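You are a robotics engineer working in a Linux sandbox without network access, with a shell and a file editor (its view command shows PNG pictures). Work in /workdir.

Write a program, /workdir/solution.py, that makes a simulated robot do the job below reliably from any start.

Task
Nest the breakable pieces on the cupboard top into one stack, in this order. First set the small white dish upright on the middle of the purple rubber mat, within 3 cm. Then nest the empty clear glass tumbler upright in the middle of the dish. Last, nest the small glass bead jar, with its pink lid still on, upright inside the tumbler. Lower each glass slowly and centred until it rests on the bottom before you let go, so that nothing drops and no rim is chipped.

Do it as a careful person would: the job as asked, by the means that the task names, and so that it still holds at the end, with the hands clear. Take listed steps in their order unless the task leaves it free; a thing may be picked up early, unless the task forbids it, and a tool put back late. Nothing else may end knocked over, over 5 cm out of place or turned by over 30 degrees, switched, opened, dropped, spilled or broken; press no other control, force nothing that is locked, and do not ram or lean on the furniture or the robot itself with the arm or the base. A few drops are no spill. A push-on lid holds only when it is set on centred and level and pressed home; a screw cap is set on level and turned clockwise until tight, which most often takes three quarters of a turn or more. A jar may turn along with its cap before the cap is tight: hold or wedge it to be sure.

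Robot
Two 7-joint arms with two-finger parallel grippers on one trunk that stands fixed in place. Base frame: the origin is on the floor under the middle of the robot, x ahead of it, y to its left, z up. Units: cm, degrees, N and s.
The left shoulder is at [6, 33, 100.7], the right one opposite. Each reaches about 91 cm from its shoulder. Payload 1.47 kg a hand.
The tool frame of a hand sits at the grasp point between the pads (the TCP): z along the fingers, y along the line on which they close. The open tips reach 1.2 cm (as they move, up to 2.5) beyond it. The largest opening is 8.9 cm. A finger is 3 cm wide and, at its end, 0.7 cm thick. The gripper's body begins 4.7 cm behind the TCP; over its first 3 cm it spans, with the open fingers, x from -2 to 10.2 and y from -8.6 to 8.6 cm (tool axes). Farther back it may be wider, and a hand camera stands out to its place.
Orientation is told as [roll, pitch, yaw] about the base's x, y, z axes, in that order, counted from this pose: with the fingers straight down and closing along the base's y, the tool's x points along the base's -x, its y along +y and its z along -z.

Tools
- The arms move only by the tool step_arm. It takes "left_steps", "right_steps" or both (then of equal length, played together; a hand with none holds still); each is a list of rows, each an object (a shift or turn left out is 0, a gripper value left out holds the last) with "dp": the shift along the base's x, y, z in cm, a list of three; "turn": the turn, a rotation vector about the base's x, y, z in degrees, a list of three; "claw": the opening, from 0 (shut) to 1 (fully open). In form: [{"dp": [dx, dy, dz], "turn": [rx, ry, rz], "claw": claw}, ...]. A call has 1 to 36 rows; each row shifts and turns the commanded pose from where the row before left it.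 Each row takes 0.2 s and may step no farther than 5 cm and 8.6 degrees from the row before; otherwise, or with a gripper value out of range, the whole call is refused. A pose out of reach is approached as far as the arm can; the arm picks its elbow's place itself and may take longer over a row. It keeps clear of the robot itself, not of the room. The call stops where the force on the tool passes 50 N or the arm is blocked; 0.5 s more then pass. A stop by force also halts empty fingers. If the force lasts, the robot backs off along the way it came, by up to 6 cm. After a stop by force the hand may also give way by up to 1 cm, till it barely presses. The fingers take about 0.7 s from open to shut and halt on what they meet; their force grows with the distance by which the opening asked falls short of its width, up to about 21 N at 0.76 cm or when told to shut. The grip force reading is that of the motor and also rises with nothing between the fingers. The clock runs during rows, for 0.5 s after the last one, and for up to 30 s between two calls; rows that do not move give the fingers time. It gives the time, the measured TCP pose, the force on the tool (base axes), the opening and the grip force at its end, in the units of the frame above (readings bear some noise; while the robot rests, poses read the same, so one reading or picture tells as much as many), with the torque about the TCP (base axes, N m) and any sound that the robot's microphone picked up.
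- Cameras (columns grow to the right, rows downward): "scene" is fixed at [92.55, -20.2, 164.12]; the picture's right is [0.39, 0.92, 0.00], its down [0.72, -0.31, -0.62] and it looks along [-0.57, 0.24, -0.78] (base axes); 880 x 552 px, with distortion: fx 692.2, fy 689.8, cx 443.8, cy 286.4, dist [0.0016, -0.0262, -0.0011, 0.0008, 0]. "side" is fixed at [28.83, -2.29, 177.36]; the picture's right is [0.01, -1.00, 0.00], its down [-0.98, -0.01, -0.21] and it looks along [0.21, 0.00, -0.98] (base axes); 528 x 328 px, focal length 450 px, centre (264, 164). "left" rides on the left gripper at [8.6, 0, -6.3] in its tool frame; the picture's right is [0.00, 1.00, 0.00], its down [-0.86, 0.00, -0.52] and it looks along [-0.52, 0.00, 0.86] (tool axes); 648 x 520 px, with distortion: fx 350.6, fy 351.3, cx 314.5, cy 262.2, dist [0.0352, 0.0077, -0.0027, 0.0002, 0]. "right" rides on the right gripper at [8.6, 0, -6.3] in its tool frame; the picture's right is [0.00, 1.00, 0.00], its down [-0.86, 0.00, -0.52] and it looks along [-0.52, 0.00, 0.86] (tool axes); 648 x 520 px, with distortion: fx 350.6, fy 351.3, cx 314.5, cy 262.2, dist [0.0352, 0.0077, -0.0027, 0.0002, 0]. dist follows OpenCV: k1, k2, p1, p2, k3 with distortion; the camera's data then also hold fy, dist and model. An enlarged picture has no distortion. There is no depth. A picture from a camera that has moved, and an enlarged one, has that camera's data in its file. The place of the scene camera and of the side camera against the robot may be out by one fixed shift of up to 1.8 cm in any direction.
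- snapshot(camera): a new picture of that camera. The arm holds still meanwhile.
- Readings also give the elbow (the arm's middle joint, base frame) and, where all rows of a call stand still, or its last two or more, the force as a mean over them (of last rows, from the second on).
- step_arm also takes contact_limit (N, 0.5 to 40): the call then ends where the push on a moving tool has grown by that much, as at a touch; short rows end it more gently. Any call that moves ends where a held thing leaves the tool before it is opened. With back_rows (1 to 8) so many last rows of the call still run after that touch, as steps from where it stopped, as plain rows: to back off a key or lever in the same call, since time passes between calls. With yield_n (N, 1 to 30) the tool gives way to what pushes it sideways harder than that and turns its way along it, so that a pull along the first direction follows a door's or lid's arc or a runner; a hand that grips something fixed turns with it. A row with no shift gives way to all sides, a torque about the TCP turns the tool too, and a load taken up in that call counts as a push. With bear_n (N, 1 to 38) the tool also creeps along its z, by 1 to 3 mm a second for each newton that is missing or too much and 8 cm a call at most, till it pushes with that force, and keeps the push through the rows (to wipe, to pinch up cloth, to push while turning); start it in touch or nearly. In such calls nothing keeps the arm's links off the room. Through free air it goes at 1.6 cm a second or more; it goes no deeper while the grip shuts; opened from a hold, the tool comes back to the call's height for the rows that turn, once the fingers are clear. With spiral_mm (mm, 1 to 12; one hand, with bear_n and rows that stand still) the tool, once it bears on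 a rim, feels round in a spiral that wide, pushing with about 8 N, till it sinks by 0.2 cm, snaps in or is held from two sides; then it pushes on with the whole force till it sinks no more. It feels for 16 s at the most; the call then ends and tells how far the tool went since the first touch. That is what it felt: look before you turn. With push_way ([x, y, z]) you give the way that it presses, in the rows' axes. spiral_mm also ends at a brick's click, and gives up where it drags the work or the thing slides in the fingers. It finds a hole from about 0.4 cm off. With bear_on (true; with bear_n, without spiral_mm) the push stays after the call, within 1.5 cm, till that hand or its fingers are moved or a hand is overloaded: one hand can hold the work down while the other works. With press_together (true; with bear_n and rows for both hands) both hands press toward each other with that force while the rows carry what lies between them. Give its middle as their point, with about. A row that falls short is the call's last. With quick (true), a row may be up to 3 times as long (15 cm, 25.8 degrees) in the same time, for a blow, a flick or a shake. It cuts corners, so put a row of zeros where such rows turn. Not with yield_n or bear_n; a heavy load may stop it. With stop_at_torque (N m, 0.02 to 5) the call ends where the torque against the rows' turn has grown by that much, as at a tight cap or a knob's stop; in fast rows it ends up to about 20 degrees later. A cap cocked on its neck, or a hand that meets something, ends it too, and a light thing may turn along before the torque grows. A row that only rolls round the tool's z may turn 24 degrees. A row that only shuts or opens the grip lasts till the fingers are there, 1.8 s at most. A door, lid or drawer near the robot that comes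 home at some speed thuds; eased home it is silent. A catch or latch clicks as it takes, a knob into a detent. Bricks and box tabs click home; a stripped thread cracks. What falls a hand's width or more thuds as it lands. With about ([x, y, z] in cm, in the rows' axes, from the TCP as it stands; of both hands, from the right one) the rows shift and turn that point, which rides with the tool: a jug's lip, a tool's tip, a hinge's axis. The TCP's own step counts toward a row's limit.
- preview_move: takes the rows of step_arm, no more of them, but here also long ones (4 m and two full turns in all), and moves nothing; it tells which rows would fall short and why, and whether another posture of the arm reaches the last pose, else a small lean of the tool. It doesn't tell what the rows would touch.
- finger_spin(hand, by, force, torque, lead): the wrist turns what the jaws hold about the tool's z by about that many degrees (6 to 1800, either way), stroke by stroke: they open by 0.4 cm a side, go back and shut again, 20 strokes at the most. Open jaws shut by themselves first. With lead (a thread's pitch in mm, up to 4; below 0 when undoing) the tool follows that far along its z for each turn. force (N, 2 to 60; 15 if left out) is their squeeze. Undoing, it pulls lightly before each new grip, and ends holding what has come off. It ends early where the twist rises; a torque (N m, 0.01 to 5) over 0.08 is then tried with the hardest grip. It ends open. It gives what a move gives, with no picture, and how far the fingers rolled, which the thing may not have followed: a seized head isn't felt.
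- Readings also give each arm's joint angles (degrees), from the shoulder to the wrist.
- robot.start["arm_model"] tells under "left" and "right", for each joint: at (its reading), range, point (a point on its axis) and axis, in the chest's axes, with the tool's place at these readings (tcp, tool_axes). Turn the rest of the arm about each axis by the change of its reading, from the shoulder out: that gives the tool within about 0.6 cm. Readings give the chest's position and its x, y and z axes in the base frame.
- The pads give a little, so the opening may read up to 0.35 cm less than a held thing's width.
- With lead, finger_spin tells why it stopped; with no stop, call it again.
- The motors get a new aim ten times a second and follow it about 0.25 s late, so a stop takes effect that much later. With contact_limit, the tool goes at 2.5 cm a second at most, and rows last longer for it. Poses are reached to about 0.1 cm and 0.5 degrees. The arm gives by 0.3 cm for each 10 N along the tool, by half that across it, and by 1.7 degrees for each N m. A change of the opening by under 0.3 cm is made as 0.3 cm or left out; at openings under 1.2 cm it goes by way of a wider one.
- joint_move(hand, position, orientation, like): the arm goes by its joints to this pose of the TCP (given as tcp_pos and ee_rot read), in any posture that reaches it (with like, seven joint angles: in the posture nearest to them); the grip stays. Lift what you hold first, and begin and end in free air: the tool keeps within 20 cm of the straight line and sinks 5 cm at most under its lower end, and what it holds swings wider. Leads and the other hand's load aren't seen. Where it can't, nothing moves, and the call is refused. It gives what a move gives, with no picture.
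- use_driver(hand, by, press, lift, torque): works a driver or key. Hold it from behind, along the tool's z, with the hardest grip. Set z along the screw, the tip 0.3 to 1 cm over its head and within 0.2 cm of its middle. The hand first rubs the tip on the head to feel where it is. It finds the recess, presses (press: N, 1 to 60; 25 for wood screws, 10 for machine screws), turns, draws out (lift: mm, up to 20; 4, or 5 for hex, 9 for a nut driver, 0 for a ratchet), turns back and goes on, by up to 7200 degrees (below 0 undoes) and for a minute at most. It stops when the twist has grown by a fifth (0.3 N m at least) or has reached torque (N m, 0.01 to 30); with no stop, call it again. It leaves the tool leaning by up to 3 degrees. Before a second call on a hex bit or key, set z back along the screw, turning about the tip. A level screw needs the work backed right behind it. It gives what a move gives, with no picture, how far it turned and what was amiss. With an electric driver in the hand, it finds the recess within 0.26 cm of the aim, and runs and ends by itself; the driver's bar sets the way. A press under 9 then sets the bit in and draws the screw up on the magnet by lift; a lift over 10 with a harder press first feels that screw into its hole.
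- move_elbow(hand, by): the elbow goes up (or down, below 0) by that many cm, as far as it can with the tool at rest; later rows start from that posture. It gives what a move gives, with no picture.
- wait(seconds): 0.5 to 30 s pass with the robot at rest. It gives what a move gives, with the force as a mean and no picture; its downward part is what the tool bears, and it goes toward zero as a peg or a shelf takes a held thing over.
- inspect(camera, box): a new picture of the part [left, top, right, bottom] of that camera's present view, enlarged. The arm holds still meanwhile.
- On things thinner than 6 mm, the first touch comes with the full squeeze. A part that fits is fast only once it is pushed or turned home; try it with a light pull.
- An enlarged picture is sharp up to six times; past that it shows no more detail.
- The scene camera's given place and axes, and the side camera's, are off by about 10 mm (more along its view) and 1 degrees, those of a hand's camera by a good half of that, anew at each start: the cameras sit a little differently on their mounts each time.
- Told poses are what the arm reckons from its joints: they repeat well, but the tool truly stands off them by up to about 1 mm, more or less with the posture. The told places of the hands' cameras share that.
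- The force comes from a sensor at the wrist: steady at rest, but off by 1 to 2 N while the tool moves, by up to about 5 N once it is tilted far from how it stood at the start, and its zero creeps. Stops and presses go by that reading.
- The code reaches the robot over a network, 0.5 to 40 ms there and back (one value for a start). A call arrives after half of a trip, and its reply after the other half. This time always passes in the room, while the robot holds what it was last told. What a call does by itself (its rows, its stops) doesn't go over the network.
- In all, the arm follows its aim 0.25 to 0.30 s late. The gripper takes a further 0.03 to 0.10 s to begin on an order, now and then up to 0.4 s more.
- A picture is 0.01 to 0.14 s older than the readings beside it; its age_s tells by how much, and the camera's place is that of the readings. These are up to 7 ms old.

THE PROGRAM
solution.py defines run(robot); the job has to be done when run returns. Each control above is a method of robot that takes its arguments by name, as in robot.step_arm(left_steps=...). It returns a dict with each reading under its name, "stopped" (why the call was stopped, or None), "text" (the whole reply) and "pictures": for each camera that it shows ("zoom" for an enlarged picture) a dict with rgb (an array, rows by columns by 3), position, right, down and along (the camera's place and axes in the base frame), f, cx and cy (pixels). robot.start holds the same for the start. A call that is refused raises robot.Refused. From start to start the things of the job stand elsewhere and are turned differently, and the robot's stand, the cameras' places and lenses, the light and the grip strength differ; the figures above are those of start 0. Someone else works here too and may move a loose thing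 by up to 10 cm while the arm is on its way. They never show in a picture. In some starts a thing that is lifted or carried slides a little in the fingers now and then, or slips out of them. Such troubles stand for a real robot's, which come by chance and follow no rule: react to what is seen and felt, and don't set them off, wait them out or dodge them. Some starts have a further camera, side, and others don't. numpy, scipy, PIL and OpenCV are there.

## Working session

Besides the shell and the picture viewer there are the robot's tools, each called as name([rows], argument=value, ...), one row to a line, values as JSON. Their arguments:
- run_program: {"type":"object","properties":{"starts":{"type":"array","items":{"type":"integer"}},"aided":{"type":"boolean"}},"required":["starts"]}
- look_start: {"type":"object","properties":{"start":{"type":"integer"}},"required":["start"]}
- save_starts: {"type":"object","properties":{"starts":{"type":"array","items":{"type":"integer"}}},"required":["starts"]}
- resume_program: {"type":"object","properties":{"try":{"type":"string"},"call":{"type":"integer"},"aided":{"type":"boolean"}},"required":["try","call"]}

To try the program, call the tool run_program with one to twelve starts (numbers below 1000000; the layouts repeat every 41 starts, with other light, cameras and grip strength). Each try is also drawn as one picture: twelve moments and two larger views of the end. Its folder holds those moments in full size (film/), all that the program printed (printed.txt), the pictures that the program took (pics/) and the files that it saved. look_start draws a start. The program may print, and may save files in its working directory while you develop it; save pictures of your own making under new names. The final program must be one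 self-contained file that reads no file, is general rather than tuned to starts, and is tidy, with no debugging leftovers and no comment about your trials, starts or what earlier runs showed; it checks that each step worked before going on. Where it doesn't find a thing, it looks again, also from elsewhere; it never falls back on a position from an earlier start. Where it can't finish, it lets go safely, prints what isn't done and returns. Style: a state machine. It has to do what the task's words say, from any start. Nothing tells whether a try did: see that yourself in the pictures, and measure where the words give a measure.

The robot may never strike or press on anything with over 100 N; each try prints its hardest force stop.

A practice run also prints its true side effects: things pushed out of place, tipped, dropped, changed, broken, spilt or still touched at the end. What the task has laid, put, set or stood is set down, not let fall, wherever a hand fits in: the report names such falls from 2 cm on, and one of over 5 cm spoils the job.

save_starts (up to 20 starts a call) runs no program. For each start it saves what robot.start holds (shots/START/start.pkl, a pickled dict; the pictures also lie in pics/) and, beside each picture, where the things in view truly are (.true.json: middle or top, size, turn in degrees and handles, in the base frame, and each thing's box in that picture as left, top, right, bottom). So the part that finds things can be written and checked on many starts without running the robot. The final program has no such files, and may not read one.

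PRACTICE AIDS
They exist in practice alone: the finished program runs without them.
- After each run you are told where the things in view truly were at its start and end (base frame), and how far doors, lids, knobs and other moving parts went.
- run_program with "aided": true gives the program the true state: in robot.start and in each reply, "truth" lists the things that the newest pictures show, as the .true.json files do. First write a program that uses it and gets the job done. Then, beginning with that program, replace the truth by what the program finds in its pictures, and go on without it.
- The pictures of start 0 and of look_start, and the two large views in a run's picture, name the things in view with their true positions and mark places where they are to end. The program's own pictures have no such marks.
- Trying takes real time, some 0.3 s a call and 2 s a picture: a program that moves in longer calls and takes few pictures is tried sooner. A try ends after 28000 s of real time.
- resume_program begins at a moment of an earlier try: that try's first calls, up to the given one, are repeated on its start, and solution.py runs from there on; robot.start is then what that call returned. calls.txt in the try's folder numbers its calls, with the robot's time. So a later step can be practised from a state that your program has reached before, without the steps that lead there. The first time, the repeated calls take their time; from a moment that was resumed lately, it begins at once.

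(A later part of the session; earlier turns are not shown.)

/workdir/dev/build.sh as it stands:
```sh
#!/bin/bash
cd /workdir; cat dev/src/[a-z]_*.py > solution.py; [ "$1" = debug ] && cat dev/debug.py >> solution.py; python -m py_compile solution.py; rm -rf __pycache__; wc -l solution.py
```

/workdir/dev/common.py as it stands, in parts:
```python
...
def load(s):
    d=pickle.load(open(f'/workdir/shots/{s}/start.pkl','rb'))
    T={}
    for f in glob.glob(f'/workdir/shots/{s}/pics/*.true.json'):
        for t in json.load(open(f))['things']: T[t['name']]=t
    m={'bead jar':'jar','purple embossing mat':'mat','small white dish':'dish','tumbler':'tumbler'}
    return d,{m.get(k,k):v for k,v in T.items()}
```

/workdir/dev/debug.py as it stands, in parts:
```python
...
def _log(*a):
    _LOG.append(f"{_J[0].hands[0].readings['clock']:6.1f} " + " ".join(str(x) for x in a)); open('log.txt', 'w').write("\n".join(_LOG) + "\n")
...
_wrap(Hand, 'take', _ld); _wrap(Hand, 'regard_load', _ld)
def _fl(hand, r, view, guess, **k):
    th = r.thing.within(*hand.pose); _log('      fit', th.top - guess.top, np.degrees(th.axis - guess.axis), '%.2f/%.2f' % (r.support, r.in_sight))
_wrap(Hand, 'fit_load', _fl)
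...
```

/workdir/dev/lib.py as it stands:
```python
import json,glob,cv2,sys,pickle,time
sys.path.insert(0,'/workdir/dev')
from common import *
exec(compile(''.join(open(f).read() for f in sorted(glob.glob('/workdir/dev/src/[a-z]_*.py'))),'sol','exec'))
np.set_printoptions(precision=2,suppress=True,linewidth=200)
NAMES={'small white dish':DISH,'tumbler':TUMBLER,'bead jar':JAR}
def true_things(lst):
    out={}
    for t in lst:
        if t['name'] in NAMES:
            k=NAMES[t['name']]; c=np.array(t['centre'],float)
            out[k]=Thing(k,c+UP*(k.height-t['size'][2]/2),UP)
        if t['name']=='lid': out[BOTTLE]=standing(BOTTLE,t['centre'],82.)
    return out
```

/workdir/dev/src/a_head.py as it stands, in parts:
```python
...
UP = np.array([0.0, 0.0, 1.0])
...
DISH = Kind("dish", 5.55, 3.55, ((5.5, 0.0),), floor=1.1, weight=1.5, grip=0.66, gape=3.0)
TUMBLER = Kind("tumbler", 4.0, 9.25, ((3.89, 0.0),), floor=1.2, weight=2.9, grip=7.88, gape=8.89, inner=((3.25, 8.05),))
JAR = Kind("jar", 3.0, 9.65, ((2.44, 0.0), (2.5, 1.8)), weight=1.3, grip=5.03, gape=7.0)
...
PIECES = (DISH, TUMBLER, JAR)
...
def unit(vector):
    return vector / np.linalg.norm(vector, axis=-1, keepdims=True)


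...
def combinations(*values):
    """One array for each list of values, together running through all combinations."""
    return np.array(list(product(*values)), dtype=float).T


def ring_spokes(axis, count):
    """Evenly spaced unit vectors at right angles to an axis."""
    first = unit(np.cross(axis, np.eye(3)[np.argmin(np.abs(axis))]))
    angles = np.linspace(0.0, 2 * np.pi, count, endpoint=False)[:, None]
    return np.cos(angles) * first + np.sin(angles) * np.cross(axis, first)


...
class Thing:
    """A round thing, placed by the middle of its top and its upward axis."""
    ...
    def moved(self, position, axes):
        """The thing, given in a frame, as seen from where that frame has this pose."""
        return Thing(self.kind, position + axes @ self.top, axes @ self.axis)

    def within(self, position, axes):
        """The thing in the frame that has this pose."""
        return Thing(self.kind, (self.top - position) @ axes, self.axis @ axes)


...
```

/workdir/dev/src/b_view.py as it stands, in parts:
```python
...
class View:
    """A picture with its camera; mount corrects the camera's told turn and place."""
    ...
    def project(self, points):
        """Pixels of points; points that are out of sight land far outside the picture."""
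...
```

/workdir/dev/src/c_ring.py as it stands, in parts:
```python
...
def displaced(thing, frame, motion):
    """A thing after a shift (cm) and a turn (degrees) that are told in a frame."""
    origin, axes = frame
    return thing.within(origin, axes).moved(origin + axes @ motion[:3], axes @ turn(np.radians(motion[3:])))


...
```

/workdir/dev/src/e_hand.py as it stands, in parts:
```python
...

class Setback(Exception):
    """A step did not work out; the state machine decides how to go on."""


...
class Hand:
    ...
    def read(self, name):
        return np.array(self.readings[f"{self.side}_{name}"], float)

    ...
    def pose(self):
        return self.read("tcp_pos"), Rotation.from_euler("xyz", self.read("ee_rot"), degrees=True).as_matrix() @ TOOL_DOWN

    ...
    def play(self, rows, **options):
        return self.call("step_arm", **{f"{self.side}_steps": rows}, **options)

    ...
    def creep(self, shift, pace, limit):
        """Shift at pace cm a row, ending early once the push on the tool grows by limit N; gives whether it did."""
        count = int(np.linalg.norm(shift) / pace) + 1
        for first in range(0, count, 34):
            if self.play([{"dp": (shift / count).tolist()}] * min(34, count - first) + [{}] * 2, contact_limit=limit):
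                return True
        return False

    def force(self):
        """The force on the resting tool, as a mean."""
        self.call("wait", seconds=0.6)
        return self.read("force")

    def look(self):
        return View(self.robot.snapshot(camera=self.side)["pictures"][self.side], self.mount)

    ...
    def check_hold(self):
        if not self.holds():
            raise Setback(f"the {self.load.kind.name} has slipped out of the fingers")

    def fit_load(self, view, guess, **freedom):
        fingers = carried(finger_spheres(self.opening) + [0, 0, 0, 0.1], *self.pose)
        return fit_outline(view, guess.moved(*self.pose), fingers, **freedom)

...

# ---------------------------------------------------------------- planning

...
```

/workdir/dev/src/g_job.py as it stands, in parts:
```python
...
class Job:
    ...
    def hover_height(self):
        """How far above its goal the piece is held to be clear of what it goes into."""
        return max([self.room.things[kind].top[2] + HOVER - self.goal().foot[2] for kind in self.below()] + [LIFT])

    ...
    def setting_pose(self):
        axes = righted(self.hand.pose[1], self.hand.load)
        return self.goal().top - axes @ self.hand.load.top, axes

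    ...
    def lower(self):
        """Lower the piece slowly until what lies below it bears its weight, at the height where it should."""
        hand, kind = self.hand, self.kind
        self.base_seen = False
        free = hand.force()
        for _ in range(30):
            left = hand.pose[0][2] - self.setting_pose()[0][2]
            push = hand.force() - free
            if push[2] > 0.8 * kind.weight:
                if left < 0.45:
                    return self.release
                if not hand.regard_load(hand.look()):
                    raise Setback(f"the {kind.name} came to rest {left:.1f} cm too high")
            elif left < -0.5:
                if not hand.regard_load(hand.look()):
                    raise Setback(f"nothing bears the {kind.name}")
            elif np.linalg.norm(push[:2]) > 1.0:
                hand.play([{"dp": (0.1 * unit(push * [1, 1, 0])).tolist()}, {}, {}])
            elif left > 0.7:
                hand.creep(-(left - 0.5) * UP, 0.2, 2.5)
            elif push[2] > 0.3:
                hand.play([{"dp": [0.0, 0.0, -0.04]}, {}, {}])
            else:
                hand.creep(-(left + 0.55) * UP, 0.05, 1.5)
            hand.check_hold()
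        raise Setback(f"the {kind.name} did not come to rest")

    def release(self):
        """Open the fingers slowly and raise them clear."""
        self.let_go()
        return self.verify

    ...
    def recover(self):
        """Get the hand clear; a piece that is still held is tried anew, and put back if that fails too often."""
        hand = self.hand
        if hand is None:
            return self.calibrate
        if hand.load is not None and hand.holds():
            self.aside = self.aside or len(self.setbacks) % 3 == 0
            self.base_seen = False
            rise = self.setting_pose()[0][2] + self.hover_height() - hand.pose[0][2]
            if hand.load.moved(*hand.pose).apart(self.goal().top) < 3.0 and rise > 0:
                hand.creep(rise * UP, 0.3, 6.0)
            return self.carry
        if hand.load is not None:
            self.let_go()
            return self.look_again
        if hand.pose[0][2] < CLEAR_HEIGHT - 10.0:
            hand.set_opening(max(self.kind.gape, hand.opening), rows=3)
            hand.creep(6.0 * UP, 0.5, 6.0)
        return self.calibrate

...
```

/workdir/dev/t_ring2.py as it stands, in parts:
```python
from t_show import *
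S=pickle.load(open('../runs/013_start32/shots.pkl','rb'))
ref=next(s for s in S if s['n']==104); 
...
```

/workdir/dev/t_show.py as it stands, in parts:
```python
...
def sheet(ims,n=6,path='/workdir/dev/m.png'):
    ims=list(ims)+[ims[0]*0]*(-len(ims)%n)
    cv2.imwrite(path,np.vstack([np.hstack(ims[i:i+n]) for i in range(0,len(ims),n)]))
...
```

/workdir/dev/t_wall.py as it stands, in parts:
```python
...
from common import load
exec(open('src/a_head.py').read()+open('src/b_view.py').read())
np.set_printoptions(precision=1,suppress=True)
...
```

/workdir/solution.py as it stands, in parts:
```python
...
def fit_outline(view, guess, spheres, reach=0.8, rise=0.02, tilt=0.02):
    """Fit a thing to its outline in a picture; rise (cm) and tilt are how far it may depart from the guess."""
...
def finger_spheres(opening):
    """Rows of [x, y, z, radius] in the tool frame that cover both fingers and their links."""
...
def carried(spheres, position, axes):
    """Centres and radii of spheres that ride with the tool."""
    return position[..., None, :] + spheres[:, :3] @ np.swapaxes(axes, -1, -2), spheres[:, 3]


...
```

```bash
cd /workdir/dev; python - <<'EOF'
p='src/a_head.py'; s=open(p).read()
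s=s.replace("inner=((3.25, 8.05),)","inner=((3.38, 8.2),)")
open(p,'w').write(s)

p='src/e_hand.py'; s=open(p).read()
a=s.index("    def fit_load("); b=s.index("# ---------------------------------------------------------------- planning")
s=s[:a]+'''    def fit_load(self, view, guess, reach, spread):
        fingers = carried(finger_spheres(self.opening) + [0, 0, 0, 0.1], *self.pose)
        return fit_outline(view, guess.moved(*self.pose), fingers, reach, self.pose, spread)

    def take(self, thing):
        """Note how a thing that has just been gripped, and still stands, lies in the hand."""
        self.load = thing.within(*self.pose)
        if thing.kind is not DISH:
            self.load.top[1] = 0.0
        self.looks = self.fit_load(self.look(), self.load, 0.4, 0.4 * BETWEEN_PADS).thing.within(*self.pose)

    def regard_load(self, view):
        """See whether the load has slid in the fingers, and note how it lies now."""
        self.check_hold()
        still = self.fit_load(view, self.looks, 0.2, 0.01 * BETWEEN_PADS)
        guesses = [self.looks]
        if not still.sure:
            slides = combinations((-1, 0, 1), (0,), (0, 1, 2), (0,), (-10, 0, 10), (0,)).T
            guesses = [displaced(self.looks, (np.zeros(3), np.eye(3)), slide) for slide in slides]
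        best = max((self.fit_load(view, guess, 0.7, BETWEEN_PADS) for guess in guesses), key=lambda fit: fit.support)
        if not best.sure or still.support > 0.75 * best.support:
            return False
        looks = best.thing.within(*self.pose)
        self.load = Thing(looks.kind, self.load.top + looks.top - self.looks.top, unit(self.load.axis + looks.axis - self.looks.axis))
        self.looks = looks
        return True


'''+s[b:]
s=s.replace('''class Setback(Exception):''','''BETWEEN_PADS = np.array([0.8, 0.15, 0.8, 1.0, 6.0, 1.0])   # how a held thing may shift and turn in the tool frame


class Setback(Exception):''')
open(p,'w').write(s)

p='src/g_job.py'; s=open(p).read()
a=s.index("        free = hand.force()\n        for _ in range(30)"); b=s.index("    def release(self)")
s=s[:a]+'''        free = hand.force()
        for _ in range(12):
            left = self.height_left()
            if not (left > 0.7 and hand.creep(-(left - 0.5) * UP, 0.2, 2.5)):
                hand.creep(-(self.height_left() + 0.55) * UP, 0.05, 1.5)
            hand.play([{"dp": [0.0, 0.0, -0.03 * (kind.weight + 1.0)]}, {}, {}])
            push, left = hand.force() - free, self.height_left()
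            hand.check_hold()
            borne = push[2] > 0.8 * kind.weight
            if borne and left < 0.45:
                return self.release
            if (borne or left < -0.5) and not hand.regard_load(hand.look()):
                raise Setback(f"the {kind.name} came to rest {left:.1f} cm too high" if borne else f"nothing bears the {kind.name}")
            if np.linalg.norm(push[:2]) > 1.0:
                hand.play([{"dp": (0.1 * unit(push * [1, 1, 0])).tolist()}, {}, {}])
        raise Setback(f"the {kind.name} did not come to rest")

    def height_left(self):
        return self.hand.pose[0][2] - self.setting_pose()[0][2]

'''+s[b:]
s=s.replace("rise = self.setting_pose()[0][2] + self.hover_height() - hand.pose[0][2]","rise = self.hover_height() - self.height_left()")
open(p,'w').write(s)

p='debug.py'; s=open(p).read()
s=s.replace("""def _fl(hand, r, view, guess, **k):
    th = r.thing.within(*hand.pose); _log('      fit', th.top - guess.top, np.degrees(th.axis - guess.axis), '%.2f/%.2f' % (r.support, r.in_sight))""","""def _fl(hand, r, view, guess, reach, spread):
    ref = hand.looks if reach != 0.4 else guess
    if reach != 0.7 or guess is hand.looks or r.sure:
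        th = r.thing.within(*hand.pose); _log('      fit', reach, th.top - ref.top, np.degrees(th.axis - ref.axis), '%.2f/%.2f' % (r.support, r.in_sight))""")
open(p,'w').write(s)
EOF
./build.sh debug; python -c "import ast;ast.parse(open('/workdir/solution.py').read())"
```

```text
1472 solution.py
```

run_program(starts=[32,0], aided=true)

```text
start 32: the program ran to its end; ended at 396 s after 239 calls; force stops 0; side effects: none; picture: runs/014_start32/film.png
truly, at the start (base frame, cm): small white dish middle [63.6, -24.1, 83.8], turned -48.0 degrees; purple embossing mat middle [45.2, 7.0, 82.1], turned 155.0 degrees; tumbler middle [63.1, 18.0, 86.6], turned 75.0 degrees; bead jar middle [62.7, -3.0, 86.6], turned -6.0 degrees; bead jar lid middle [62.6, -3.0, 90.9], turned -6.0 degrees
truly, at the end (base frame, cm): small white dish middle [45.3, 7.2, 83.9], turned -47.0 degrees; purple embossing mat middle [45.2, 7.0, 82.1], turned 155.0 degrees; tumbler middle [45.3, 7.2, 87.9], turned 72.0 degrees; bead jar middle [45.1, 7.1, 89.1], turned -6.0 degrees; bead jar lid middle [45.0, 7.1, 93.4], turned -6.0 degrees
Setback in lower: nothing bears the tumbler
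Setback in lower: nothing bears the tumbler
Setback in lower: nothing bears the tumbler
Setback in lower: nothing bears the tumbler
The tumbler is not where it was; planning anew.
Done: dish, tumbler and jar are nested on the mat.

start 0: the program ran to its end; ended at 320 s after 208 calls; force stops 0; side effects: none; picture: runs/014_start0/film.png
truly, at the start (base frame, cm): small white dish middle [53.9, -21.5, 83.8], turned 75.0 degrees; purple embossing mat middle [48.1, -5.6, 82.1], turned -45.0 degrees; tumbler middle [58.4, 16.7, 86.6], turned 86.0 degrees; bead jar middle [73.7, 7.8, 86.6], turned -83.0 degrees
truly, at the end (base frame, cm): small white dish middle [48.0, -5.7, 83.9], turned 75.0 degrees; purple embossing mat middle [48.1, -5.6, 82.1], turned -45.0 degrees; tumbler middle [48.0, -5.7, 87.9], turned 85.0 degrees; bead jar middle [48.0, -5.6, 89.2], turned -83.0 degrees; bead jar lid middle [48.1, -5.6, 93.4], turned -83.0 degrees
truly, parts that move: left paper cupboard door turns from 0 (shut) to 108 (open) degrees: 0 at the start, 0 to 0 on the way, 0 at the end
The dish is not where it was; planning anew.
Setback in lower: the tumbler did not come to rest
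Done: dish, tumbler and jar are nested on the mat.
```

```bash
cd /workdir; sed -n '/grip dish/,$p' runs/014_start32/log.txt | cut -c1-190 | sed 's/the force on the tool changed by as much.*/limit/'
```

```text
  70.3 #49 grip dish left [ 61.73 -19.11  85.92] az -69 lean 22 [40. 53.  1. 62. 13. 46. 53.]
  78.4       fit 0.4 [0.09 0.01 0.02] [ 1.11 -0.32 -0.11] 0.67/0.76
  78.4    #52 load None top [-0.08 -0.02 -0.04] tilt 0.0 true tilt,foot (0, 82.0) foot 81.96 w 0.7
  82.0       fit 0.2 [-0.   -0.    0.02] [-0.07  0.01  0.  ] 0.73/0.76
  82.0       fit 0.7 [-0.01  0.02  0.03] [-0.05  0.48  0.19] 0.73/0.77
  82.0    #55 load False top [-0.   -0.01  0.03] tilt 0.1 true tilt,foot (1, 85.3) foot 85.43 w 0.7
  82.0 #55 carry dish left [ 61.72 -19.09  89.41] az -70 lean 22 [40. 51.  1. 59. 13. 50. 54.]
  90.7 #59 centre dish left [43.31 11.89 89.57] az -69 lean 22 [ 29. -11.  -3. 146.  29.  31.  22.]
  90.7       fit 0.2 [ 0.  0. -0.] [-0.01  0.   -0.  ] 0.30/0.76
  90.7       fit 0.7 [-0.    0.    0.08] [-0.2   0.69  0.28] 0.57/0.77
  90.7       fit 0.7 [ 0.   -0.    0.07] [-0.22  0.7   0.28] 0.56/0.77
  90.7       fit 0.7 [-0.    0.    0.08] [-0.2   0.69  0.28] 0.56/0.77
  90.7       fit 0.7 [-0.01  0.02  0.1 ] [-0.12  0.67  0.27] 0.58/0.80
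  90.7       fit 0.7 [-0.    0.01  0.08] [-0.2   0.68  0.27] 0.57/0.78
  90.7    #60 load True top [-0.01 -0.08 -0.07] tilt 0.6 true tilt,foot (0, 85.5) foot 85.53 w 0.7
  90.7    #60 seen
  92.6 #61 lower dish left [43.35 12.12 89.63] az -70 lean 22 [ 28. -11.  -4. 146.  30.  32.  21.]
  92.6       F [ 0.2 -0.2 -1.3] z 89.62 left 3.48 w 0.7 (array([45.3 ,  7.2 , 89.25]), 1, 85.6)
  97.7    #64 step_arm STOP stopped in row 12 (left hand): limit
 101.8       F [ 0.1 -0.3  0. ] z 86.1 left -0.04 w 0.7 (array([45.3 ,  7.2 , 85.75]), 1, 82.1)
 103.0 #66 release dish left [43.35 12.15 86.1 ] az -70 lean 23 [ 30.  -6.  -4. 148.  36.  26.  15.]
 108.7 #68 verify dish left [43.33 12.14 92.02] az -70 lean 23 [ 27. -14.  -3. 145.  27.  36.  24.]
 113.1    #72 seen dish [-0.02 -0.11  0.01] d40 | tumbler [-0.    0.09 -0.05] d35 | jar [0.01 0.14 0.01] d37 |
 113.1 #72 choose dish left [ 46.02  11.36 115.62] az -33 lean 15 [ 24. -15.   3. 106.   2.  74.  23.]
 122.8 #79 approach tumbler left [63.13 18.12 98.74] az 0 lean 0 [14. 23.  1. 83. -1. 74.  5.]
 122.8    #80 seen dish [-0.01 -0.18 -0.  ] d36 | tumbler [ 0.11  0.   -0.04] d18 |
 125.9    #82 seen dish [-0.03 -0.19 -0.02] d33 | tumbler [ 0.12  0.03 -0.  ] d14 |
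 129.6 #83 grip tumbler left [63.24 18.   88.82] az 0 lean 0 [14. 28.  1. 93. -1. 59.  5.]
 133.1       fit 0.4 [ 0.25  0.01 -0.22] [0.74 0.21 0.  ] 0.46/1.53
 133.1    #86 load None top [ 0.12  0.   -0.  ] tilt 0.0 true tilt,foot (0, 82.0) foot 82.00 w 7.92
 136.7       fit 0.2 [ 0.02 -0.    0.02] [ 0.01 -0.    0.  ] 0.52/1.52
 136.7       fit 0.7 [0.08 0.29 0.5 ] [1.39 1.85 0.07] 0.82/1.49
 136.7       fit 0.7 [0.24 0.19 0.88] [4.1  0.93 0.21] 0.95/1.56
 136.7       fit 0.7 [-0.01 -0.04  0.12] [-0.92  0.15 -0.  ] 0.93/1.55
 136.7       fit 0.7 [0.23 0.2  0.85] [3.89 0.95 0.19] 0.98/1.57
 136.7       fit 0.7 [-0.39  0.01  0.53] [-2.37  0.16  0.02] 0.88/1.53
 136.7       fit 0.7 [0.24 0.2  0.85] [3.93 0.96 0.2 ] 0.97/1.57
 136.7       fit 0.7 [-0.01 -0.04  0.12] [-0.91  0.18 -0.  ] 0.94/1.55
 136.7       fit 0.7 [0.23 0.2  0.84] [3.88 0.96 0.19] 0.96/1.57
 136.7       fit 0.7 [-0.11 -0.    0.23] [-1.11  0.09 -0.  ] 0.97/1.57
 136.7       fit 0.7 [0.23 0.19 0.87] [4.   0.93 0.2 ] 0.95/1.56
 136.7       fit 0.7 [0.24 0.2  0.84] [3.87 0.97 0.19] 0.95/1.57
 136.7       fit 0.7 [0.23 0.2  0.86] [3.9  0.95 0.19] 0.96/1.56
 136.7    #89 load True top [ 0.24 -0.26 -0.87] tilt 4.0 true tilt,foot (0, 85.5) foot 84.65 w 7.88
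 136.7 #89 carry tumbler left [63.18 17.97 92.29] az 80 lean 0 [14. 26.  2. 90. -1. 64.  5.]
 144.1 #93 centre tumbler left [45.18  7.18 95.31] az -16 lean 4 [ 24.  -2.  10. 123.  -1.  55.  24.]
 144.1       fit 0.2 [ 0.  0. -0.] [-0.02 -0.   -0.  ] 0.90/1.55
 144.1       fit 0.7 [ 0.01  0.03 -0.01] [-0.07  0.06 -0.  ] 0.89/1.55
 144.1    #94 load False top [ 0.03 -0.12 -0.84] tilt 0.5 true tilt,foot (4, 88.2) foot 87.66 w 7.88
 144.1    #94 seen dish [-0.   -0.07 -0.02] d20 |
 145.4 #95 lower tumbler left [45.32  7.33 95.22] az -24 lean 4 [ 24.  -2.  10. 123.  -0.  55.  23.]
 145.4       F [ 0.1 -0.5 -2.4] z 95.24 left 4.41 w 7.88 (array([45.3 ,  7.3 , 97.65]), 4, 88.1)
 157.6       F [ 0.2 -0.8 -0.8] z 90.22 left -0.61 w 7.92 (array([45.3 ,  7.3 , 92.65]), 4, 83.1)
 158.8       fit 0.2 [-0.  0. -0.] [0.01 0.   0.  ] 0.90/1.57
 158.8       fit 0.7 [-0.05  0.07  0.06] [0.04 0.43 0.01] 0.92/1.56
 158.8    #101 load False top [ 0.05 -0.14 -0.83] tilt 0.1 true tilt,foot (4, 83.1) foot 82.57 w 7.92
 158.8    !! Setback('nothing bears the tumbler')
 158.8 #101 recover tumbler left [45.29  7.34 90.22] az -24 lean 4 [ 24.   2.  10. 127.  -1.  47.  24.]
 163.2 #102 carry tumbler left [45.28  7.33 95.22] az -24 lean 4 [ 23.  -2.  10. 123.  -0.  55.  23.]
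 163.2 #103 centre tumbler left [45.28  7.33 95.22] az -24 lean 4 [ 23.  -2.  10. 123.  -0.  55.  23.]
 163.2       fit 0.2 [-0. -0. -0.] [-0.  0. -0.] 0.88/1.55
 163.2       fit 0.7 [-0.01 -0.01 -0.03] [-0.16  0.11 -0.01] 0.90/1.56
 163.2    #104 load False top [ 0.04 -0.16 -0.83] tilt 0.1 true tilt,foot (4, 88.1) foot 87.57 w 7.88
 163.2    #104 seen dish [-0.   -0.04 -0.02] d20 |
 164.7 #105 lower tumbler left [45.28  7.34 95.34] az -24 lean 4 [ 23.  -2.  10. 123.  -0.  56.  23.]
 164.7       F [ 0.  -0.2 -2.7] z 95.33 left 4.50 w 7.88 (array([45.3 ,  7.3 , 97.75]), 4, 88.2)
 170.9    #108 step_arm STOP stopped in row 23 (left hand): limit
 177.3       F [ 0.  -0.9 -0.7] z 90.25 left -0.58 w 7.92 (array([45.3 ,  7.3 , 92.65]), 4, 83.1)
 178.4       fit 0.2 [-0.  0. -0.] [-0. -0. -0.] 0.90/1.57
 178.4       fit 0.7 [-0.08  0.07  0.08] [-0.01  0.28  0.  ] 0.91/1.56
 178.4    #111 load False top [-0.   -0.12 -0.8 ] tilt 0.0 true tilt,foot (4, 83.1) foot 82.60 w 7.92
 178.4    !! Setback('nothing bears the tumbler')
 178.4 #111 recover tumbler left [45.24  7.37 90.25] az -22 lean 4 [ 23.   2.  10. 127.  -1.  47.  24.]
 182.8 #112 carry tumbler left [45.22  7.42 95.22] az -24 lean 4 [ 23.  -2.  10. 123.  -0.  55.  23.]
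 182.8 #113 centre tumbler left [45.22  7.42 95.22] az -24 lean 4 [ 23.  -2.  10. 123.  -0.  55.  23.]
 182.8       fit 0.2 [0. 0. 0.] [-0.04  0.   -0.  ] 0.86/1.56
 182.8       fit 0.7 [0.   0.02 0.  ] [-0.1   0.13 -0.01] 0.90/1.55
 182.8    #114 load False top [-0.02 -0.17 -0.83] tilt 0.1 true tilt,foot (4, 88.1) foot 87.57 w 7.88
 182.8    #114 seen dish [-0.01 -0.07 -0.03] d20 |
 184.2 #115 lower tumbler left [45.23  7.3  95.2 ] az -24 lean 4 [ 23.  -2.  10. 123.  -0.  55.  23.]
 184.2       F [-0.2 -0.2 -2.8] z 95.21 left 4.39 w 7.88 (array([45.3 ,  7.3 , 97.65]), 4, 88.1)
 197.3       F [ 0.2 -0.5 -1.7] z 90.18 left -0.64 w 7.88 (array([45.3 ,  7.2 , 92.65]), 4, 83.1)
 198.4       fit 0.2 [-0.  0. -0.] [ 0.04 -0.    0.  ] 0.91/1.55
 198.4       fit 0.7 [-0.06  0.09  0.04] [0.01 0.45 0.01] 0.92/1.56
 198.4    #121 load False top [ 0.04 -0.09 -0.87] tilt 0.1 true tilt,foot (4, 83.1) foot 82.53 w 7.88
 198.4    !! Setback('nothing bears the tumbler')
 198.4 #121 recover tumbler left [45.28  7.29 90.18] az -24 lean 4 [ 23.   2.  10. 127.  -1.  47.  24.]
 198.4 #121 carry tumbler left [45.28  7.29 90.18] az -24 lean 4 [ 23.   2.  10. 127.  -1.  47.  24.]
 210.0 #125 centre tumbler left [63.13 18.17 93.15] az -20 lean 4 [13. 21.  1. 96. -0. 58.  4.]
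 210.0       fit 0.2 [0. 0. 0.] [ 0.01 -0.    0.  ] 0.96/1.55
 210.0       fit 0.7 [-0.02  0.08  0.08] [0.26 0.39 0.03] 0.96/1.56
 210.0    #126 load False top [-0.02 -0.12 -0.8 ] tilt 0.4 true tilt,foot (4, 86.0) foot 85.50 w 7.88
 210.0    #126 seen dish [-0.   -0.18 -0.03] d33 |
 211.2 #127 lower tumbler left [63.22 18.27 93.18] az -26 lean 4 [13. 22.  1. 96.  0. 59.  4.]
 211.2       F [-0.1 -0.2 -2.7] z 93.19 left 3.54 w 7.88 (array([63.2 , 18.2 , 95.55]), 4, 86.0)
 222.7       F [ 0.3 -0.6 -0.6] z 89.03 left -0.62 w 7.92 (array([63.3 , 18.2 , 91.45]), 4, 81.9)
 223.8       fit 0.2 [-0.01  0.   -0.01] [ 0.05 -0.    0.  ] 0.92/1.57
 223.8       fit 0.7 [-0.08  0.13  0.11] [0.28 0.63 0.04] 0.95/1.56
 223.8    #133 load False top [ 0.04 -0.11 -0.82] tilt 0.3 true tilt,foot (4, 81.9) foot 81.38 w 7.92
 223.8    !! Setback('nothing bears the tumbler')
 223.8 #133 recover tumbler left [63.27 18.28 89.03] az -25 lean 4 [13. 25.  1. 98.  0. 54.  4.]
 227.7 #134 carry tumbler left [63.18 18.29 92.99] az -25 lean 4 [13. 22.  1. 95.  0. 59.  4.]
 227.7 #135 centre tumbler left [63.18 18.29 92.99] az -25 lean 4 [13. 22.  1. 95.  0. 59.  4.]
 227.7       fit 0.2 [-0.01  0.   -0.01] [ 0.06 -0.    0.  ] 0.93/1.55
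 227.7       fit 0.7 [-0.02  0.08  0.02] [0.19 0.27 0.02] 0.96/1.56
 227.7    #136 load False top [ 0.05 -0.1  -0.86] tilt 0.3 true tilt,foot (4, 85.9) foot 85.34 w 7.88
 227.7    #136 seen dish [ 0.01 -0.16 -0.03] d33 |
 229.1 #137 lower tumbler left [63.19 18.14 93.22] az -26 lean 4 [13. 22.  2. 95.  0. 59.  4.]
 229.1       F [-0.3 -0.2 -2.9] z 93.22 left 3.57 w 7.88 (array([63.2 , 18.1 , 95.65]), 4, 86.1)
 240.8       F [ 0.3 -0.8 -0.5] z 89.03 left -0.62 w 7.92 (array([63.2 , 18.2 , 91.45]), 4, 81.9)
 241.9 #142 release tumbler left [63.22 18.2  89.03] az -26 lean 4 [13. 24.  2. 99.  0. 53.  4.]
 247.4 #144 verify tumbler left [63.18 18.2  95.02] az -23 lean 4 [13. 21.  2. 94.  0. 61.  4.]
 251.8    #148 seen dish [-0.03 -0.08 -0.07] d40 | tumbler [-0.01  0.05 -0.01] d35 | jar [0.02 0.15 0.01] d37 |
 251.8 #148 choose tumbler left [ 45.94  11.33 115.58] az -33 lean 15 [ 18. -15.   8. 106.   4.  74.  22.]
 262.6 #155 approach tumbler right [60.84 15.96 98.3 ] az 40 lean 20 [40. 40.  2. 65. -3. 55.  3.]
 262.6    #156 seen dish [-0.09 -0.2  -0.07] d33 | tumbler [-0.06  0.08 -0.04] d18 |
 264.6 #157 choose tumbler right [ 60.28  15.49 100.22] az 40 lean 20 [40. 38.  2. 65. -3. 57.  3.]
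 277.7 #164 approach tumbler right [66.53 11.46 96.78] az 40 lean 40 [34. 33.  2. 89.  5. 18. -8.]
 277.7    #165 seen tumbler [-0.11  0.04 -0.11] d17 |
 280.9    #167 seen tumbler [-0.12  0.1  -0.22] d13 |
 284.5 #168 grip tumbler right [71.37 15.71 88.91] az 40 lean 40 [36. 53.  1. 68.  4. 19. -7.]
 287.6       fit 0.4 [ 0.17 -0.04 -0.33] [-0.96  0.05 -0.79] 0.43/1.55
 287.6    #171 load None top [-0.03  0.01 -0.22] tilt 0.0 true tilt,foot (0, 82.0) foot 81.78 w 7.84
 291.2       fit 0.2 [ 0. -0. -0.] [ 0.03 -0.    0.02] 0.94/1.56
 291.2       fit 0.7 [-0.05 -0.05  0.12] [ 0.53 -0.45  0.43] 0.92/1.57
 291.2    #174 load False top [-0.12  0.04 -0.25] tilt 0.0 true tilt,foot (0, 85.4) foot 85.15 w 7.84
 291.2 #174 carry tumbler right [71.39 15.72 92.32] az 39 lean 40 [36. 50.  1. 67.  3. 22. -6.]
 298.6 #178 centre tumbler right [45.25  6.99 94.69] az 39 lean 40 [ 57.   2. -15. 136. -32.   2.  34.]
 298.6       fit 0.2 [-0.01  0.   -0.01] [ 0.04 -0.    0.03] 0.88/1.55
 298.6       fit 0.7 [-0.2  -0.06  0.34] [ 1.22 -0.84  1.01] 1.14/1.57
 298.6    #179 load False top [-0.06  0.01 -0.18] tilt 0.0 true tilt,foot (0, 87.7) foot 87.52 w 7.84
 298.6    #179 seen
 298.6 #179 seek_base tumbler right [45.25  6.99 94.69] az 39 lean 40 [ 57.   2. -15. 136. -32.   2.  34.]
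 303.9    #184 seen dish [-0.07  0.05 -0.11] d22 |
 303.9 #184 carry tumbler right [36.2  -0.52 95.24] az 40 lean 40 [ 51. -21. -10. 157. -46.   5.  45.]
 309.3 #188 centre tumbler right [45.16  7.19 94.76] az 39 lean 40 [ 59.   2. -16. 136. -33.   2.  34.]
 309.3       fit 0.2 [-0.    0.   -0.01] [ 0.06 -0.    0.05] 0.91/1.56
 309.3       fit 0.7 [-0.16 -0.05  0.29] [ 1.15 -0.79  0.95] 1.11/1.56
 309.3    #189 load False top [-0.15  0.   -0.21] tilt 0.2 true tilt,foot (0, 87.8) foot 87.59 w 7.84
 309.3    #189 seen
 310.6 #190 lower tumbler right [45.25  7.3  94.71] az 39 lean 40 [ 58.   3. -16. 135. -30.   3.  32.]
 310.6       F [ 0.4 -0.2 -1.5] z 94.71 left 4.45 w 7.84 (array([45.3 ,  7.3 , 97.05]), 0, 87.7)
 316.6    #193 step_arm STOP stopped in row 11 (right hand): limit
 320.5       F [-0.1 -0.9  2.7] z 90.31 left 0.05 w 7.84 (array([45.4 ,  7.3 , 92.65]), 0, 83.3)
 321.6 #195 release tumbler right [45.35  7.26 90.31] az 39 lean 40 [ 66.  10. -27. 135. -47.  -5.  48.]
 327.1 #197 verify tumbler right [45.27  7.28 96.16] az 39 lean 40 [ 57.   1. -14. 135. -27.   5.  29.]
 330.9    #201 seen dish [ 0.02 -0.05 -0.12] d39 | tumbler [-0.11 -0.03 -0.24] d33 | jar [-0.02  0.12  0.02] d40 |
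 330.9 #201 choose tumbler right [ 38.61   0.27 114.6 ] az 46 lean 30 [ 63. -25. -14. 123. -10.  52.   7.]
 341.9 #208 approach jar right [ 60.94  -3.79 102.64] az 30 lean 10 [28. 21.  0. 83.  0. 66. -2.]
 341.9    #209 seen dish [-0.21 -0.09 -0.14] d34 | jar [-0.09  0.03  0.04] d20 |
 345.2    #211 seen jar [-0.05  0.04  0.08] d16 |
 349.0 #212 grip jar right [62.39 -3.14 92.85] az 31 lean 10 [27. 27.  1. 90.  0. 53. -2.]
 352.9       fit 0.4 [ 0.1  -0.04 -0.08] [0.05 0.19 0.01] 0.91/0.92
 352.9    #215 load None top [ 0.05 -0.07  0.08] tilt 0.0 true tilt,foot (0, 82.0) foot 82.03 w 5.07
 356.4       fit 0.2 [0.01 0.   0.01] [-0.02 -0.   -0.  ] 0.89/0.92
 356.4       fit 0.7 [0.01 0.04 0.01] [0.14 0.23 0.02] 0.92/0.93
 356.4    #218 load False top [-0.06 -0.04  0.04] tilt 0.0 true tilt,foot (0, 85.5) foot 85.49 w 5.07
 356.4 #218 carry jar right [62.38 -3.1  96.32] az 31 lean 10 [27. 26.  1. 86.  0. 58. -2.]
 363.8 #222 centre jar right [ 44.89   7.   105.11] az 33 lean 10 [39.  7.  8. 97. -4. 66. 19.]
 363.8       fit 0.2 [ 0.01  0.   -0.  ] [-0. -0. -0.] 0.88/0.93
 363.8       fit 0.7 [ 0.08  0.03 -0.01] [1.56 0.28 0.3 ] 0.93/0.95
 363.8    #223 load False top [ 0.05 -0.04  0.03] tilt 0.3 true tilt,foot (0, 94.2) foot 94.28 w 5.07
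 363.8    #223 seen dish [-0.02 -0.08 -0.14] d28 | tumbler [-0.12 -0.07 -0.25] d22 |
 365.1 #224 lower jar right [ 45.     6.96 105.15] az 30 lean 10 [39.  8.  8. 97. -4. 66. 19.]
 365.1       F [ 0.6  0.2 -1. ] z 105.14 left 10.06 w 5.07 (array([ 45.2,   7.2, 103.9]), 0, 94.3)
 377.8    #228 step_arm STOP stopped in row 4 (right hand): limit
 380.4       F [ 0.3 -0.1  0.3] z 95.41 left 0.33 w 5.07 (array([45.2,  7.2, 94.2]), 0, 84.5)
 381.5 #230 release jar right [44.9   6.98 95.41] az 30 lean 10 [ 39.  11.   8. 109.  -6.  51.  20.]
 387.2 #232 verify jar right [ 44.93   7.02 101.32] az 29 lean 10 [ 39.   8.   9. 102.  -5.  60.  20.]
 390.8    #236 seen dish [ 0.02 -0.11 -0.13] d39 | tumbler [-0.08 -0.09 -0.26] d33 | jar [-0.06 -0.12 -0.19] d31 |
 390.8 #236 choose jar right [ 44.77   6.51 115.9 ] az 46 lean 15 [36.  4. 10. 85. -1. 76.  1.]
 396.0 end; real 513 s wall (np.float64(45.5), np.float64(69.52451828388502)) [array([-0.  , -0.01, -0.01, -0.68, -0.67, -1.18]), array([-0.  , -0.01, -0.  ,  0.17, -0.15, -0.27])]
```

```bash
cd /workdir; cat runs/014_start0/log.txt | cut -c1-190 | sed 's/the force on the tool changed by as much.*/limit/'
```

```text
   0.0 #0 orient None
   7.5 #2 calibrate None
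  19.4 #12 calibrate None left [ 50.31   0.79 115.15] az -42 lean 15 [40.  3. -5. 88.  2. 74. 43.]
  37.5 #25 calibrate None right [ 41.68  -2.22 115.19] az 33 lean 15 [ 29. -12.  11. 104.   1.  73. -43.]
  37.5 #25 choose None right [ 41.68  -2.22 115.19] az 33 lean 15 [ 29. -12.  11. 104.   1.  73. -43.]
  37.5 #25 survey None right [ 41.68  -2.22 115.19] az 33 lean 15 [ 29. -12.  11. 104.   1.  73. -43.]
  41.5    #28 seen dish [-0.12 -0.04 -0.  ] d56 | tumbler [-0.01  0.    0.  ] d57 | jar [-0.03 -0.07  0.05] d52 | bottle [ 95.78 -15.66 103.8 ] d45 |
  41.5 #28 choose None right [ 64.21 -13.54 127.69] az 19 lean 35 [17.  7.  2. 71. -0. 66.  0.]
  54.7 #35 approach dish right [ 55.38 -30.48  95.21] az 100 lean 22 [ 10.  10. -18. 108.  25.  71. -28.]
  54.7    #36 seen dish [ 0.01 -0.03 -0.02] d22 |
  57.9    #38 seen dish [ 0.07 -0.05 -0.01] d15 |
  60.8 #39 choose dish right [ 55.23 -29.48  92.95] az 100 lean 22 [ 10.  11. -16. 111.  26.  67. -28.]
  71.1 #46 approach dish right [ 62.05 -30.83  95.23] az 99 lean 22 [  5.  23. -14.  91.  27.  75. -27.]
  71.1    #47 seen dish [ 0.03 -0.07 -0.02] d22 |
  74.3    #49 seen
  74.3 #49 look_again dish right [ 61.7  -29.12  91.04] az 100 lean 22 [  7.  24. -13.  96.  28.  69. -27.]
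  77.2    #52 seen dish [-0.02 -0.05 -0.02] d35 |
  77.2 #52 choose dish right [ 52.22 -23.61 109.58] az 12 lean 30 [ 14. -23.  -2. 130.  -1.  43.   1.]
  86.5 #59 approach dish right [ 61.91 -30.86  95.21] az 100 lean 22 [  5.  23. -14.  91.  28.  76. -27.]
  86.5    #60 seen dish [ 0.02 -0.05 -0.02] d22 |
  89.7    #62 seen dish [ 0.04 -0.04 -0.02] d18 |
  93.4 #63 grip dish right [ 61.36 -27.08  85.93] az 101 lean 22 [  8.  27. -11. 100.  30.  62. -29.]
 106.7       fit 0.4 [-0.09 -0.02  0.05] [ 0.67  0.56 -0.22] 0.56/0.76
 106.7    #66 load None top [ 0.04 -0.04 -0.02] tilt 0.0 true tilt,foot (0, 82.0) foot 81.98 w 0.72
 110.3       fit 0.2 [-0.01  0.    0.01] [-0. -0.  0.] 0.54/0.76
 110.3       fit 0.7 [-0.01  0.12 -0.12] [-0.59  0.07 -0.03] 0.54/0.75
 110.3    #69 load False top [ 0.07 -0.06 -0.05] tilt 0.1 true tilt,foot (0, 85.4) foot 85.45 w 0.72
 110.3 #69 carry dish right [ 61.38 -27.1   89.41] az 100 lean 22 [  8.  24. -12.  98.  29.  66. -27.]
 114.1 #71 centre dish right [ 48.96 -10.9   89.59] az 100 lean 22 [ 22.   6.  -3. 125.  30.  50. -10.]
 114.1       fit 0.2 [0.01 0.   0.01] [-0.05 -0.    0.  ] 0.65/0.76
 114.1       fit 0.7 [ 0.04 -0.02 -0.01] [-0.09 -0.42  0.17] 0.62/0.77
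 114.1    #72 load False top [ 0.05 -0.06 -0.07] tilt 0.1 true tilt,foot (0, 85.6) foot 85.63 w 0.72
 114.1    #72 seen
 115.4 #73 lower dish right [ 49.06 -10.94  89.64] az 100 lean 22 [ 22.   6.  -3. 125.  30.  50. -10.]
 115.4       F [ 0.   0.2 -1.3] z 89.63 left 3.53 w 0.72 (array([48.1 , -5.7 , 89.25]), 0, 85.6)
 120.7    #76 step_arm STOP stopped in row 13 (right hand): limit
 125.1       F [ 0.   0.2 -0.2] z 86.05 left -0.05 w 0.72 (array([48.1 , -5.7 , 85.65]), 0, 82.1)
 126.2    #79 step_arm STOP stopped in row 3 (right hand): limit
 128.5       F [-0.2  0.4  0.1] z 86.04 left -0.06 w 0.72 (array([48.1 , -5.7 , 85.65]), 0, 82.1)
 129.6 #81 release dish right [ 49.01 -10.97  86.04] az 100 lean 22 [ 22.   9.  -2. 127.  32.  45. -14.]
 135.4 #83 verify dish right [ 49.03 -10.96  91.93] az 100 lean 22 [ 21.   4.  -3. 123.  28.  53.  -9.]
 140.0    #87 seen dish [-0.02  0.01  0.01] d40 | tumbler [ 0.08 -0.05  0.01] d44 |
 140.0 #87 choose dish right [ 48.88 -10.05 115.68] az 33 lean 15 [ 22.  -9.   4. 100.   2.  74.  24.]
 149.2 #94 approach tumbler left [58.51 16.59 98.78] az -155 lean 0 [16. 15.  1. 95. -0. 70. -2.]
 149.2    #95 seen dish [-0.16 -0.04  0.01] d33 | tumbler [-0.02 -0.06  0.02] d17 |
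 152.4    #97 seen tumbler [ 0.02 -0.08  0.03] d14 |
 156.1 #98 grip tumbler left [58.37 16.61 88.9 ] az 84 lean 0 [ 17.  19.   1. 105.  -1.  56.  -2.]
 159.4       fit 0.4 [ 0.18  0.12 -0.25] [ 0.97 -0.    0.01] 0.46/1.60
 159.4    #101 load None top [0.02 0.01 0.03] tilt 0.0 true tilt,foot (0, 82.0) foot 82.03 w 7.81
 163.0       fit 0.2 [0. 0. 0.] [-0.09 -0.   -0.  ] 0.48/1.61
 163.0    #104 load False top [0.05 0.01 0.06] tilt 0.1 true tilt,foot (0, 85.4) foot 85.46 w 7.81
 163.0 #104 carry tumbler left [58.43 16.64 92.34] az 70 lean 1 [ 16.  17.   1. 102.  -1.  60.  -2.]
 171.0 #108 centre tumbler left [47.92 -5.67 94.5 ] az 70 lean 1 [34. 21. 10. 94. -4. 66. 26.]
 171.0       fit 0.2 [0.01 0.   0.01] [-0.07 -0.   -0.  ] 0.44/1.61
 171.0    #109 load False top [0.04 0.   0.02] tilt 0.1 true tilt,foot (0, 87.6) foot 87.62 w 7.81
 171.0    #109 seen dish [-0.04 -0.01  0.01] d18 |
 173.0 #110 lower tumbler left [48.01 -5.72 94.51] az 70 lean 1 [34. 21. 10. 94. -5. 66. 26.]
 173.0       F [-0.1 -0.1 -2.5] z 94.51 left 4.42 w 7.81 (array([48.  , -5.8 , 96.85]), 0, 87.6)
 179.1    #113 step_arm STOP stopped in row 9 (left hand): limit
 182.7       F [ 1.2  0.9 -0.5] z 90.29 left 0.20 w 7.81 (array([48.  , -5.8 , 92.55]), 0, 83.3)
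 185.0    #117 step_arm STOP stopped in row 3 (left hand): limit
 187.3       F [ 0.3 -0.3 -0.4] z 90.24 left 0.15 w 7.81 (array([48.  , -5.7 , 92.55]), 0, 83.3)
 188.4    #120 step_arm STOP stopped in row 2 (left hand): limit
 190.6       F [ 0.3 -0.3 -0.5] z 90.24 left 0.15 w 7.81 (array([48.  , -5.7 , 92.55]), 0, 83.3)
 191.7    #123 step_arm STOP stopped in row 2 (left hand): limit
 193.9       F [ 0.2 -0.3 -0.5] z 90.23 left 0.14 w 7.81 (array([48.  , -5.7 , 92.55]), 0, 83.3)
 195.0    #126 step_arm STOP stopped in row 2 (left hand): limit
 197.2       F [ 0.2 -0.3 -0.4] z 90.23 left 0.14 w 7.81 (array([48.  , -5.7 , 92.55]), 0, 83.3)
 198.3    #129 step_arm STOP stopped in row 2 (left hand): limit
 200.5       F [ 0.1 -0.4 -0.4] z 90.23 left 0.14 w 7.81 (array([48.  , -5.7 , 92.55]), 0, 83.3)
 201.6    #132 step_arm STOP stopped in row 2 (left hand): limit
 203.8       F [ 0.1 -0.4 -0.4] z 90.23 left 0.14 w 7.81 (array([48.  , -5.7 , 92.55]), 0, 83.3)
 204.9    #135 step_arm STOP stopped in row 2 (left hand): limit
 207.1       F [ 0.1 -0.4 -0.3] z 90.23 left 0.14 w 7.81 (array([48.  , -5.7 , 92.55]), 0, 83.3)
 208.2    #138 step_arm STOP stopped in row 2 (left hand): limit
 210.4       F [ 0.1 -0.3 -0.4] z 90.23 left 0.14 w 7.81 (array([48.  , -5.7 , 92.55]), 0, 83.3)
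 211.5    #141 step_arm STOP stopped in row 2 (left hand): limit
 213.7       F [ 0.1 -0.3 -0.5] z 90.23 left 0.14 w 7.81 (array([48.  , -5.7 , 92.55]), 0, 83.3)
 214.8    #144 step_arm STOP stopped in row 2 (left hand): limit
 217.0       F [ 0.1 -0.4 -0.4] z 90.23 left 0.14 w 7.81 (array([48.  , -5.7 , 92.55]), 0, 83.3)
 218.1    #147 step_arm STOP stopped in row 2 (left hand): limit
 220.3       F [ 0.  -0.3 -0.5] z 90.23 left 0.14 w 7.81 (array([48.  , -5.7 , 92.55]), 0, 83.3)
 221.4    !! Setback('the tumbler did not come to rest')
 221.4 #149 recover tumbler left [48.1  -5.63 90.23] az 70 lean 1 [34. 23. 10. 98. -5. 60. 26.]
 225.4 #150 carry tumbler left [48.11 -5.64 94.44] az 70 lean 1 [34. 21. 11. 94. -5. 66. 26.]
 225.4 #151 centre tumbler left [48.11 -5.64 94.44] az 70 lean 1 [34. 21. 11. 94. -5. 66. 26.]
 225.4       fit 0.2 [0.02 0.   0.01] [-0.02  0.   -0.  ] 0.42/1.60
 225.4    #152 load False top [0.03 0.03 0.06] tilt 0.1 true tilt,foot (0, 87.5) foot 87.56 w 7.81
 225.4    #152 seen dish [-0.06 -0.02  0.02] d18 |
 227.6 #153 lower tumbler left [47.98 -5.7  94.56] az 70 lean 1 [34. 21. 11. 94. -5. 66. 26.]
 227.6       F [-0.1 -0.2 -2.7] z 94.56 left 4.47 w 7.81 (array([47.9 , -5.7 , 96.85]), 0, 87.6)
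 233.7    #156 step_arm STOP stopped in row 10 (left hand): limit
 237.5       F [ 0.8  1.1 -0.3] z 90.26 left 0.17 w 7.81 (array([48.  , -5.8 , 92.55]), 0, 83.3)
 238.7 #158 release tumbler left [48.01 -5.75 90.26] az 70 lean 1 [34. 23. 10. 98. -5. 60. 26.]
 244.2 #160 verify tumbler left [48.02 -5.7  96.12] az 70 lean 1 [34. 20. 11. 92. -5. 68. 26.]
 248.0    #164 seen dish [ 0.03 -0.03 -0.01] d40 | tumbler [ 0.08  0.03 -0.09] d33 |
 248.0 #164 choose tumbler left [ 49.5   -1.47 115.65] az -43 lean 15 [29.  4.  9. 85.  0. 75. 26.]
 260.0 #171 approach jar right [ 67.74   4.3  100.72] az 30 lean 40 [30. 25.  2. 95. -4. 20.  4.]
 260.0    #172 seen jar [-0.04 -0.06  0.07] d21 |
 263.2    #174 seen jar [-0.04 -0.06  0.12] d17 |
 266.9 #175 grip jar right [73.28  7.52 93.1 ] az 30 lean 40 [30. 43.  2. 79. -5. 18.  4.]
 271.2       fit 0.4 [ 0.2   0.01 -0.13] [-0.98 -0.01 -0.81] 0.94/0.95
 271.2    #178 load None top [-0.04 -0.07  0.02] tilt 0.0 true tilt,foot (0, 82.0) foot 82.07 w 5.08
 274.8       fit 0.2 [-0.01 -0.   -0.01] [0.02 0.   0.01] 0.94/0.94
 274.8       fit 0.7 [-0.01 -0.03 -0.04] [-0.37 -0.01 -0.29] 0.95/0.95
 274.8    #181 load False top [ 0.   -0.04  0.06] tilt 0.1 true tilt,foot (0, 85.4) foot 85.51 w 5.08
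 274.8 #181 carry jar right [73.32  7.54 96.54] az 30 lean 40 [30. 40.  2. 77. -4. 22.  4.]
 283.1 #185 centre jar right [ 47.68  -5.9  105.49] az 30 lean 40 [ 31. -21.   2. 141.  -4.  20.   7.]
 283.1       fit 0.2 [-0.01 -0.   -0.01] [0.02 0.   0.01] 0.93/0.94
 283.1       fit 0.7 [-0.02 -0.03 -0.03] [-0.26  0.21 -0.21] 0.93/0.94
 283.1    #186 load False top [-0.04 -0.08  0.11] tilt 0.1 true tilt,foot (0, 94.4) foot 94.46 w 5.08
 283.1    #186 seen dish [-0.03 -0.02 -0.01] d31 |
 283.1 #186 seek_base jar right [ 47.68  -5.9  105.49] az 30 lean 40 [ 31. -21.   2. 141.  -4.  20.   7.]
 285.8    #189 seen dish [ 0.02 -0.03 -0.04] d35 | tumbler [-0.01 -0.02 -0.12] d29 |
 285.8 #189 carry jar right [ 38.99 -10.95 108.39] az 30 lean 40 [ 33. -45.   2. 152.  -2.  33.   6.]
 288.4 #191 centre jar right [ 47.63  -5.91 105.55] az 30 lean 40 [ 31. -21.   2. 141.  -3.  20.   6.]
 288.4       fit 0.2 [-0.01 -0.   -0.01] [0.01 0.   0.01] 0.93/0.94
 288.4       fit 0.7 [-0.01 -0.02 -0.02] [-0.26  0.19 -0.21] 0.93/0.94
 288.4    #192 load False top [ 0.01 -0.09  0.07] tilt 0.0 true tilt,foot (0, 94.4) foot 94.52 w 5.08
 288.4    #192 seen dish [-0.02 -0.   -0.03] d31 |
 289.7 #193 lower jar right [ 47.66  -5.92 105.45] az 30 lean 40 [ 31. -21.   2. 141.  -4.  20.   6.]
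 289.7       F [-0.7  0.2 -1.3] z 105.47 left 10.06 w 5.08 (array([ 48. ,  -5.6, 104. ]), 0, 94.4)
 302.4    #197 step_arm STOP stopped in row 8 (right hand): limit
 305.7       F [-0.3  0.3  0.1] z 95.59 left 0.18 w 5.08 (array([48. , -5.6, 94.2]), 0, 84.5)
 306.8 #199 release jar right [47.63 -5.9  95.59] az 30 lean 40 [ 25. -11.   7. 150.  -8.   1.  11.]
 312.6 #201 verify jar right [ 47.61  -5.94 101.47] az 30 lean 40 [ 29. -18.   4. 145.  -4.  13.   7.]
 316.6    #205 seen dish [ 0.01 -0.03 -0.03] d40 | tumbler [ 0.02 -0.02 -0.15] d34 | jar [ 0.06 -0.02 -0.15] d32 |
 316.6 #205 choose jar right [ 40.13 -10.74 114.63] az 33 lean 30 [ 33. -36.   0. 131.   0.  55.   0.]
 319.9 end; real 423 s wall (np.float64(45.0), np.float64(64.7903890365568)) [array([-0.01, -0.  ,  0.  ,  0.64,  0.34, -0.89]), array([-0.  , -0.  ,  0.  ,  0.31,  0.25, -1.17])]
```

```bash
cd /workdir/dev; cat > t_in2.py <<'EOF'
from t_show import *
ims=[]
for arg in sys.argv[1:]:
    run,ns=arg.split(':'); S=pickle.load(open('../runs/'+run+'/shots.pkl','rb'))
    for n in ns.split(','):
        s=next(s for s in S if s['n']==int(n))
        v=View(s['pic'],s['mount']); im=s['pic']['rgb'][:,:,::-1].copy()
        if s['load']:
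            k={x.name:x for x in PIECES}[s['load'][0]]
            th=Thing(k,*s['load'][1:]).moved(*s['pose'])
            for r,d in k.circles+k.inner:
                for q in v.project(th.top-d*th.axis+r*ring_spokes(th.axis,24)): cv2.circle(im,tuple(np.round(q).astype(int)),1,(0,0,255),-1)
        im=im[120:,60:-60].copy() if s['load'] else cv2.resize(im,(528,400))
        cv2.putText(im,f"{run} {s['n']} {s['state']}",(5,25),0,.7,(0,200,0),2)
        ims.append(im)
sheet(ims,3)
EOF
python t_in2.py 014_start32:86,171,179 014_start0:101,109,186
```

```text
(no output)
```

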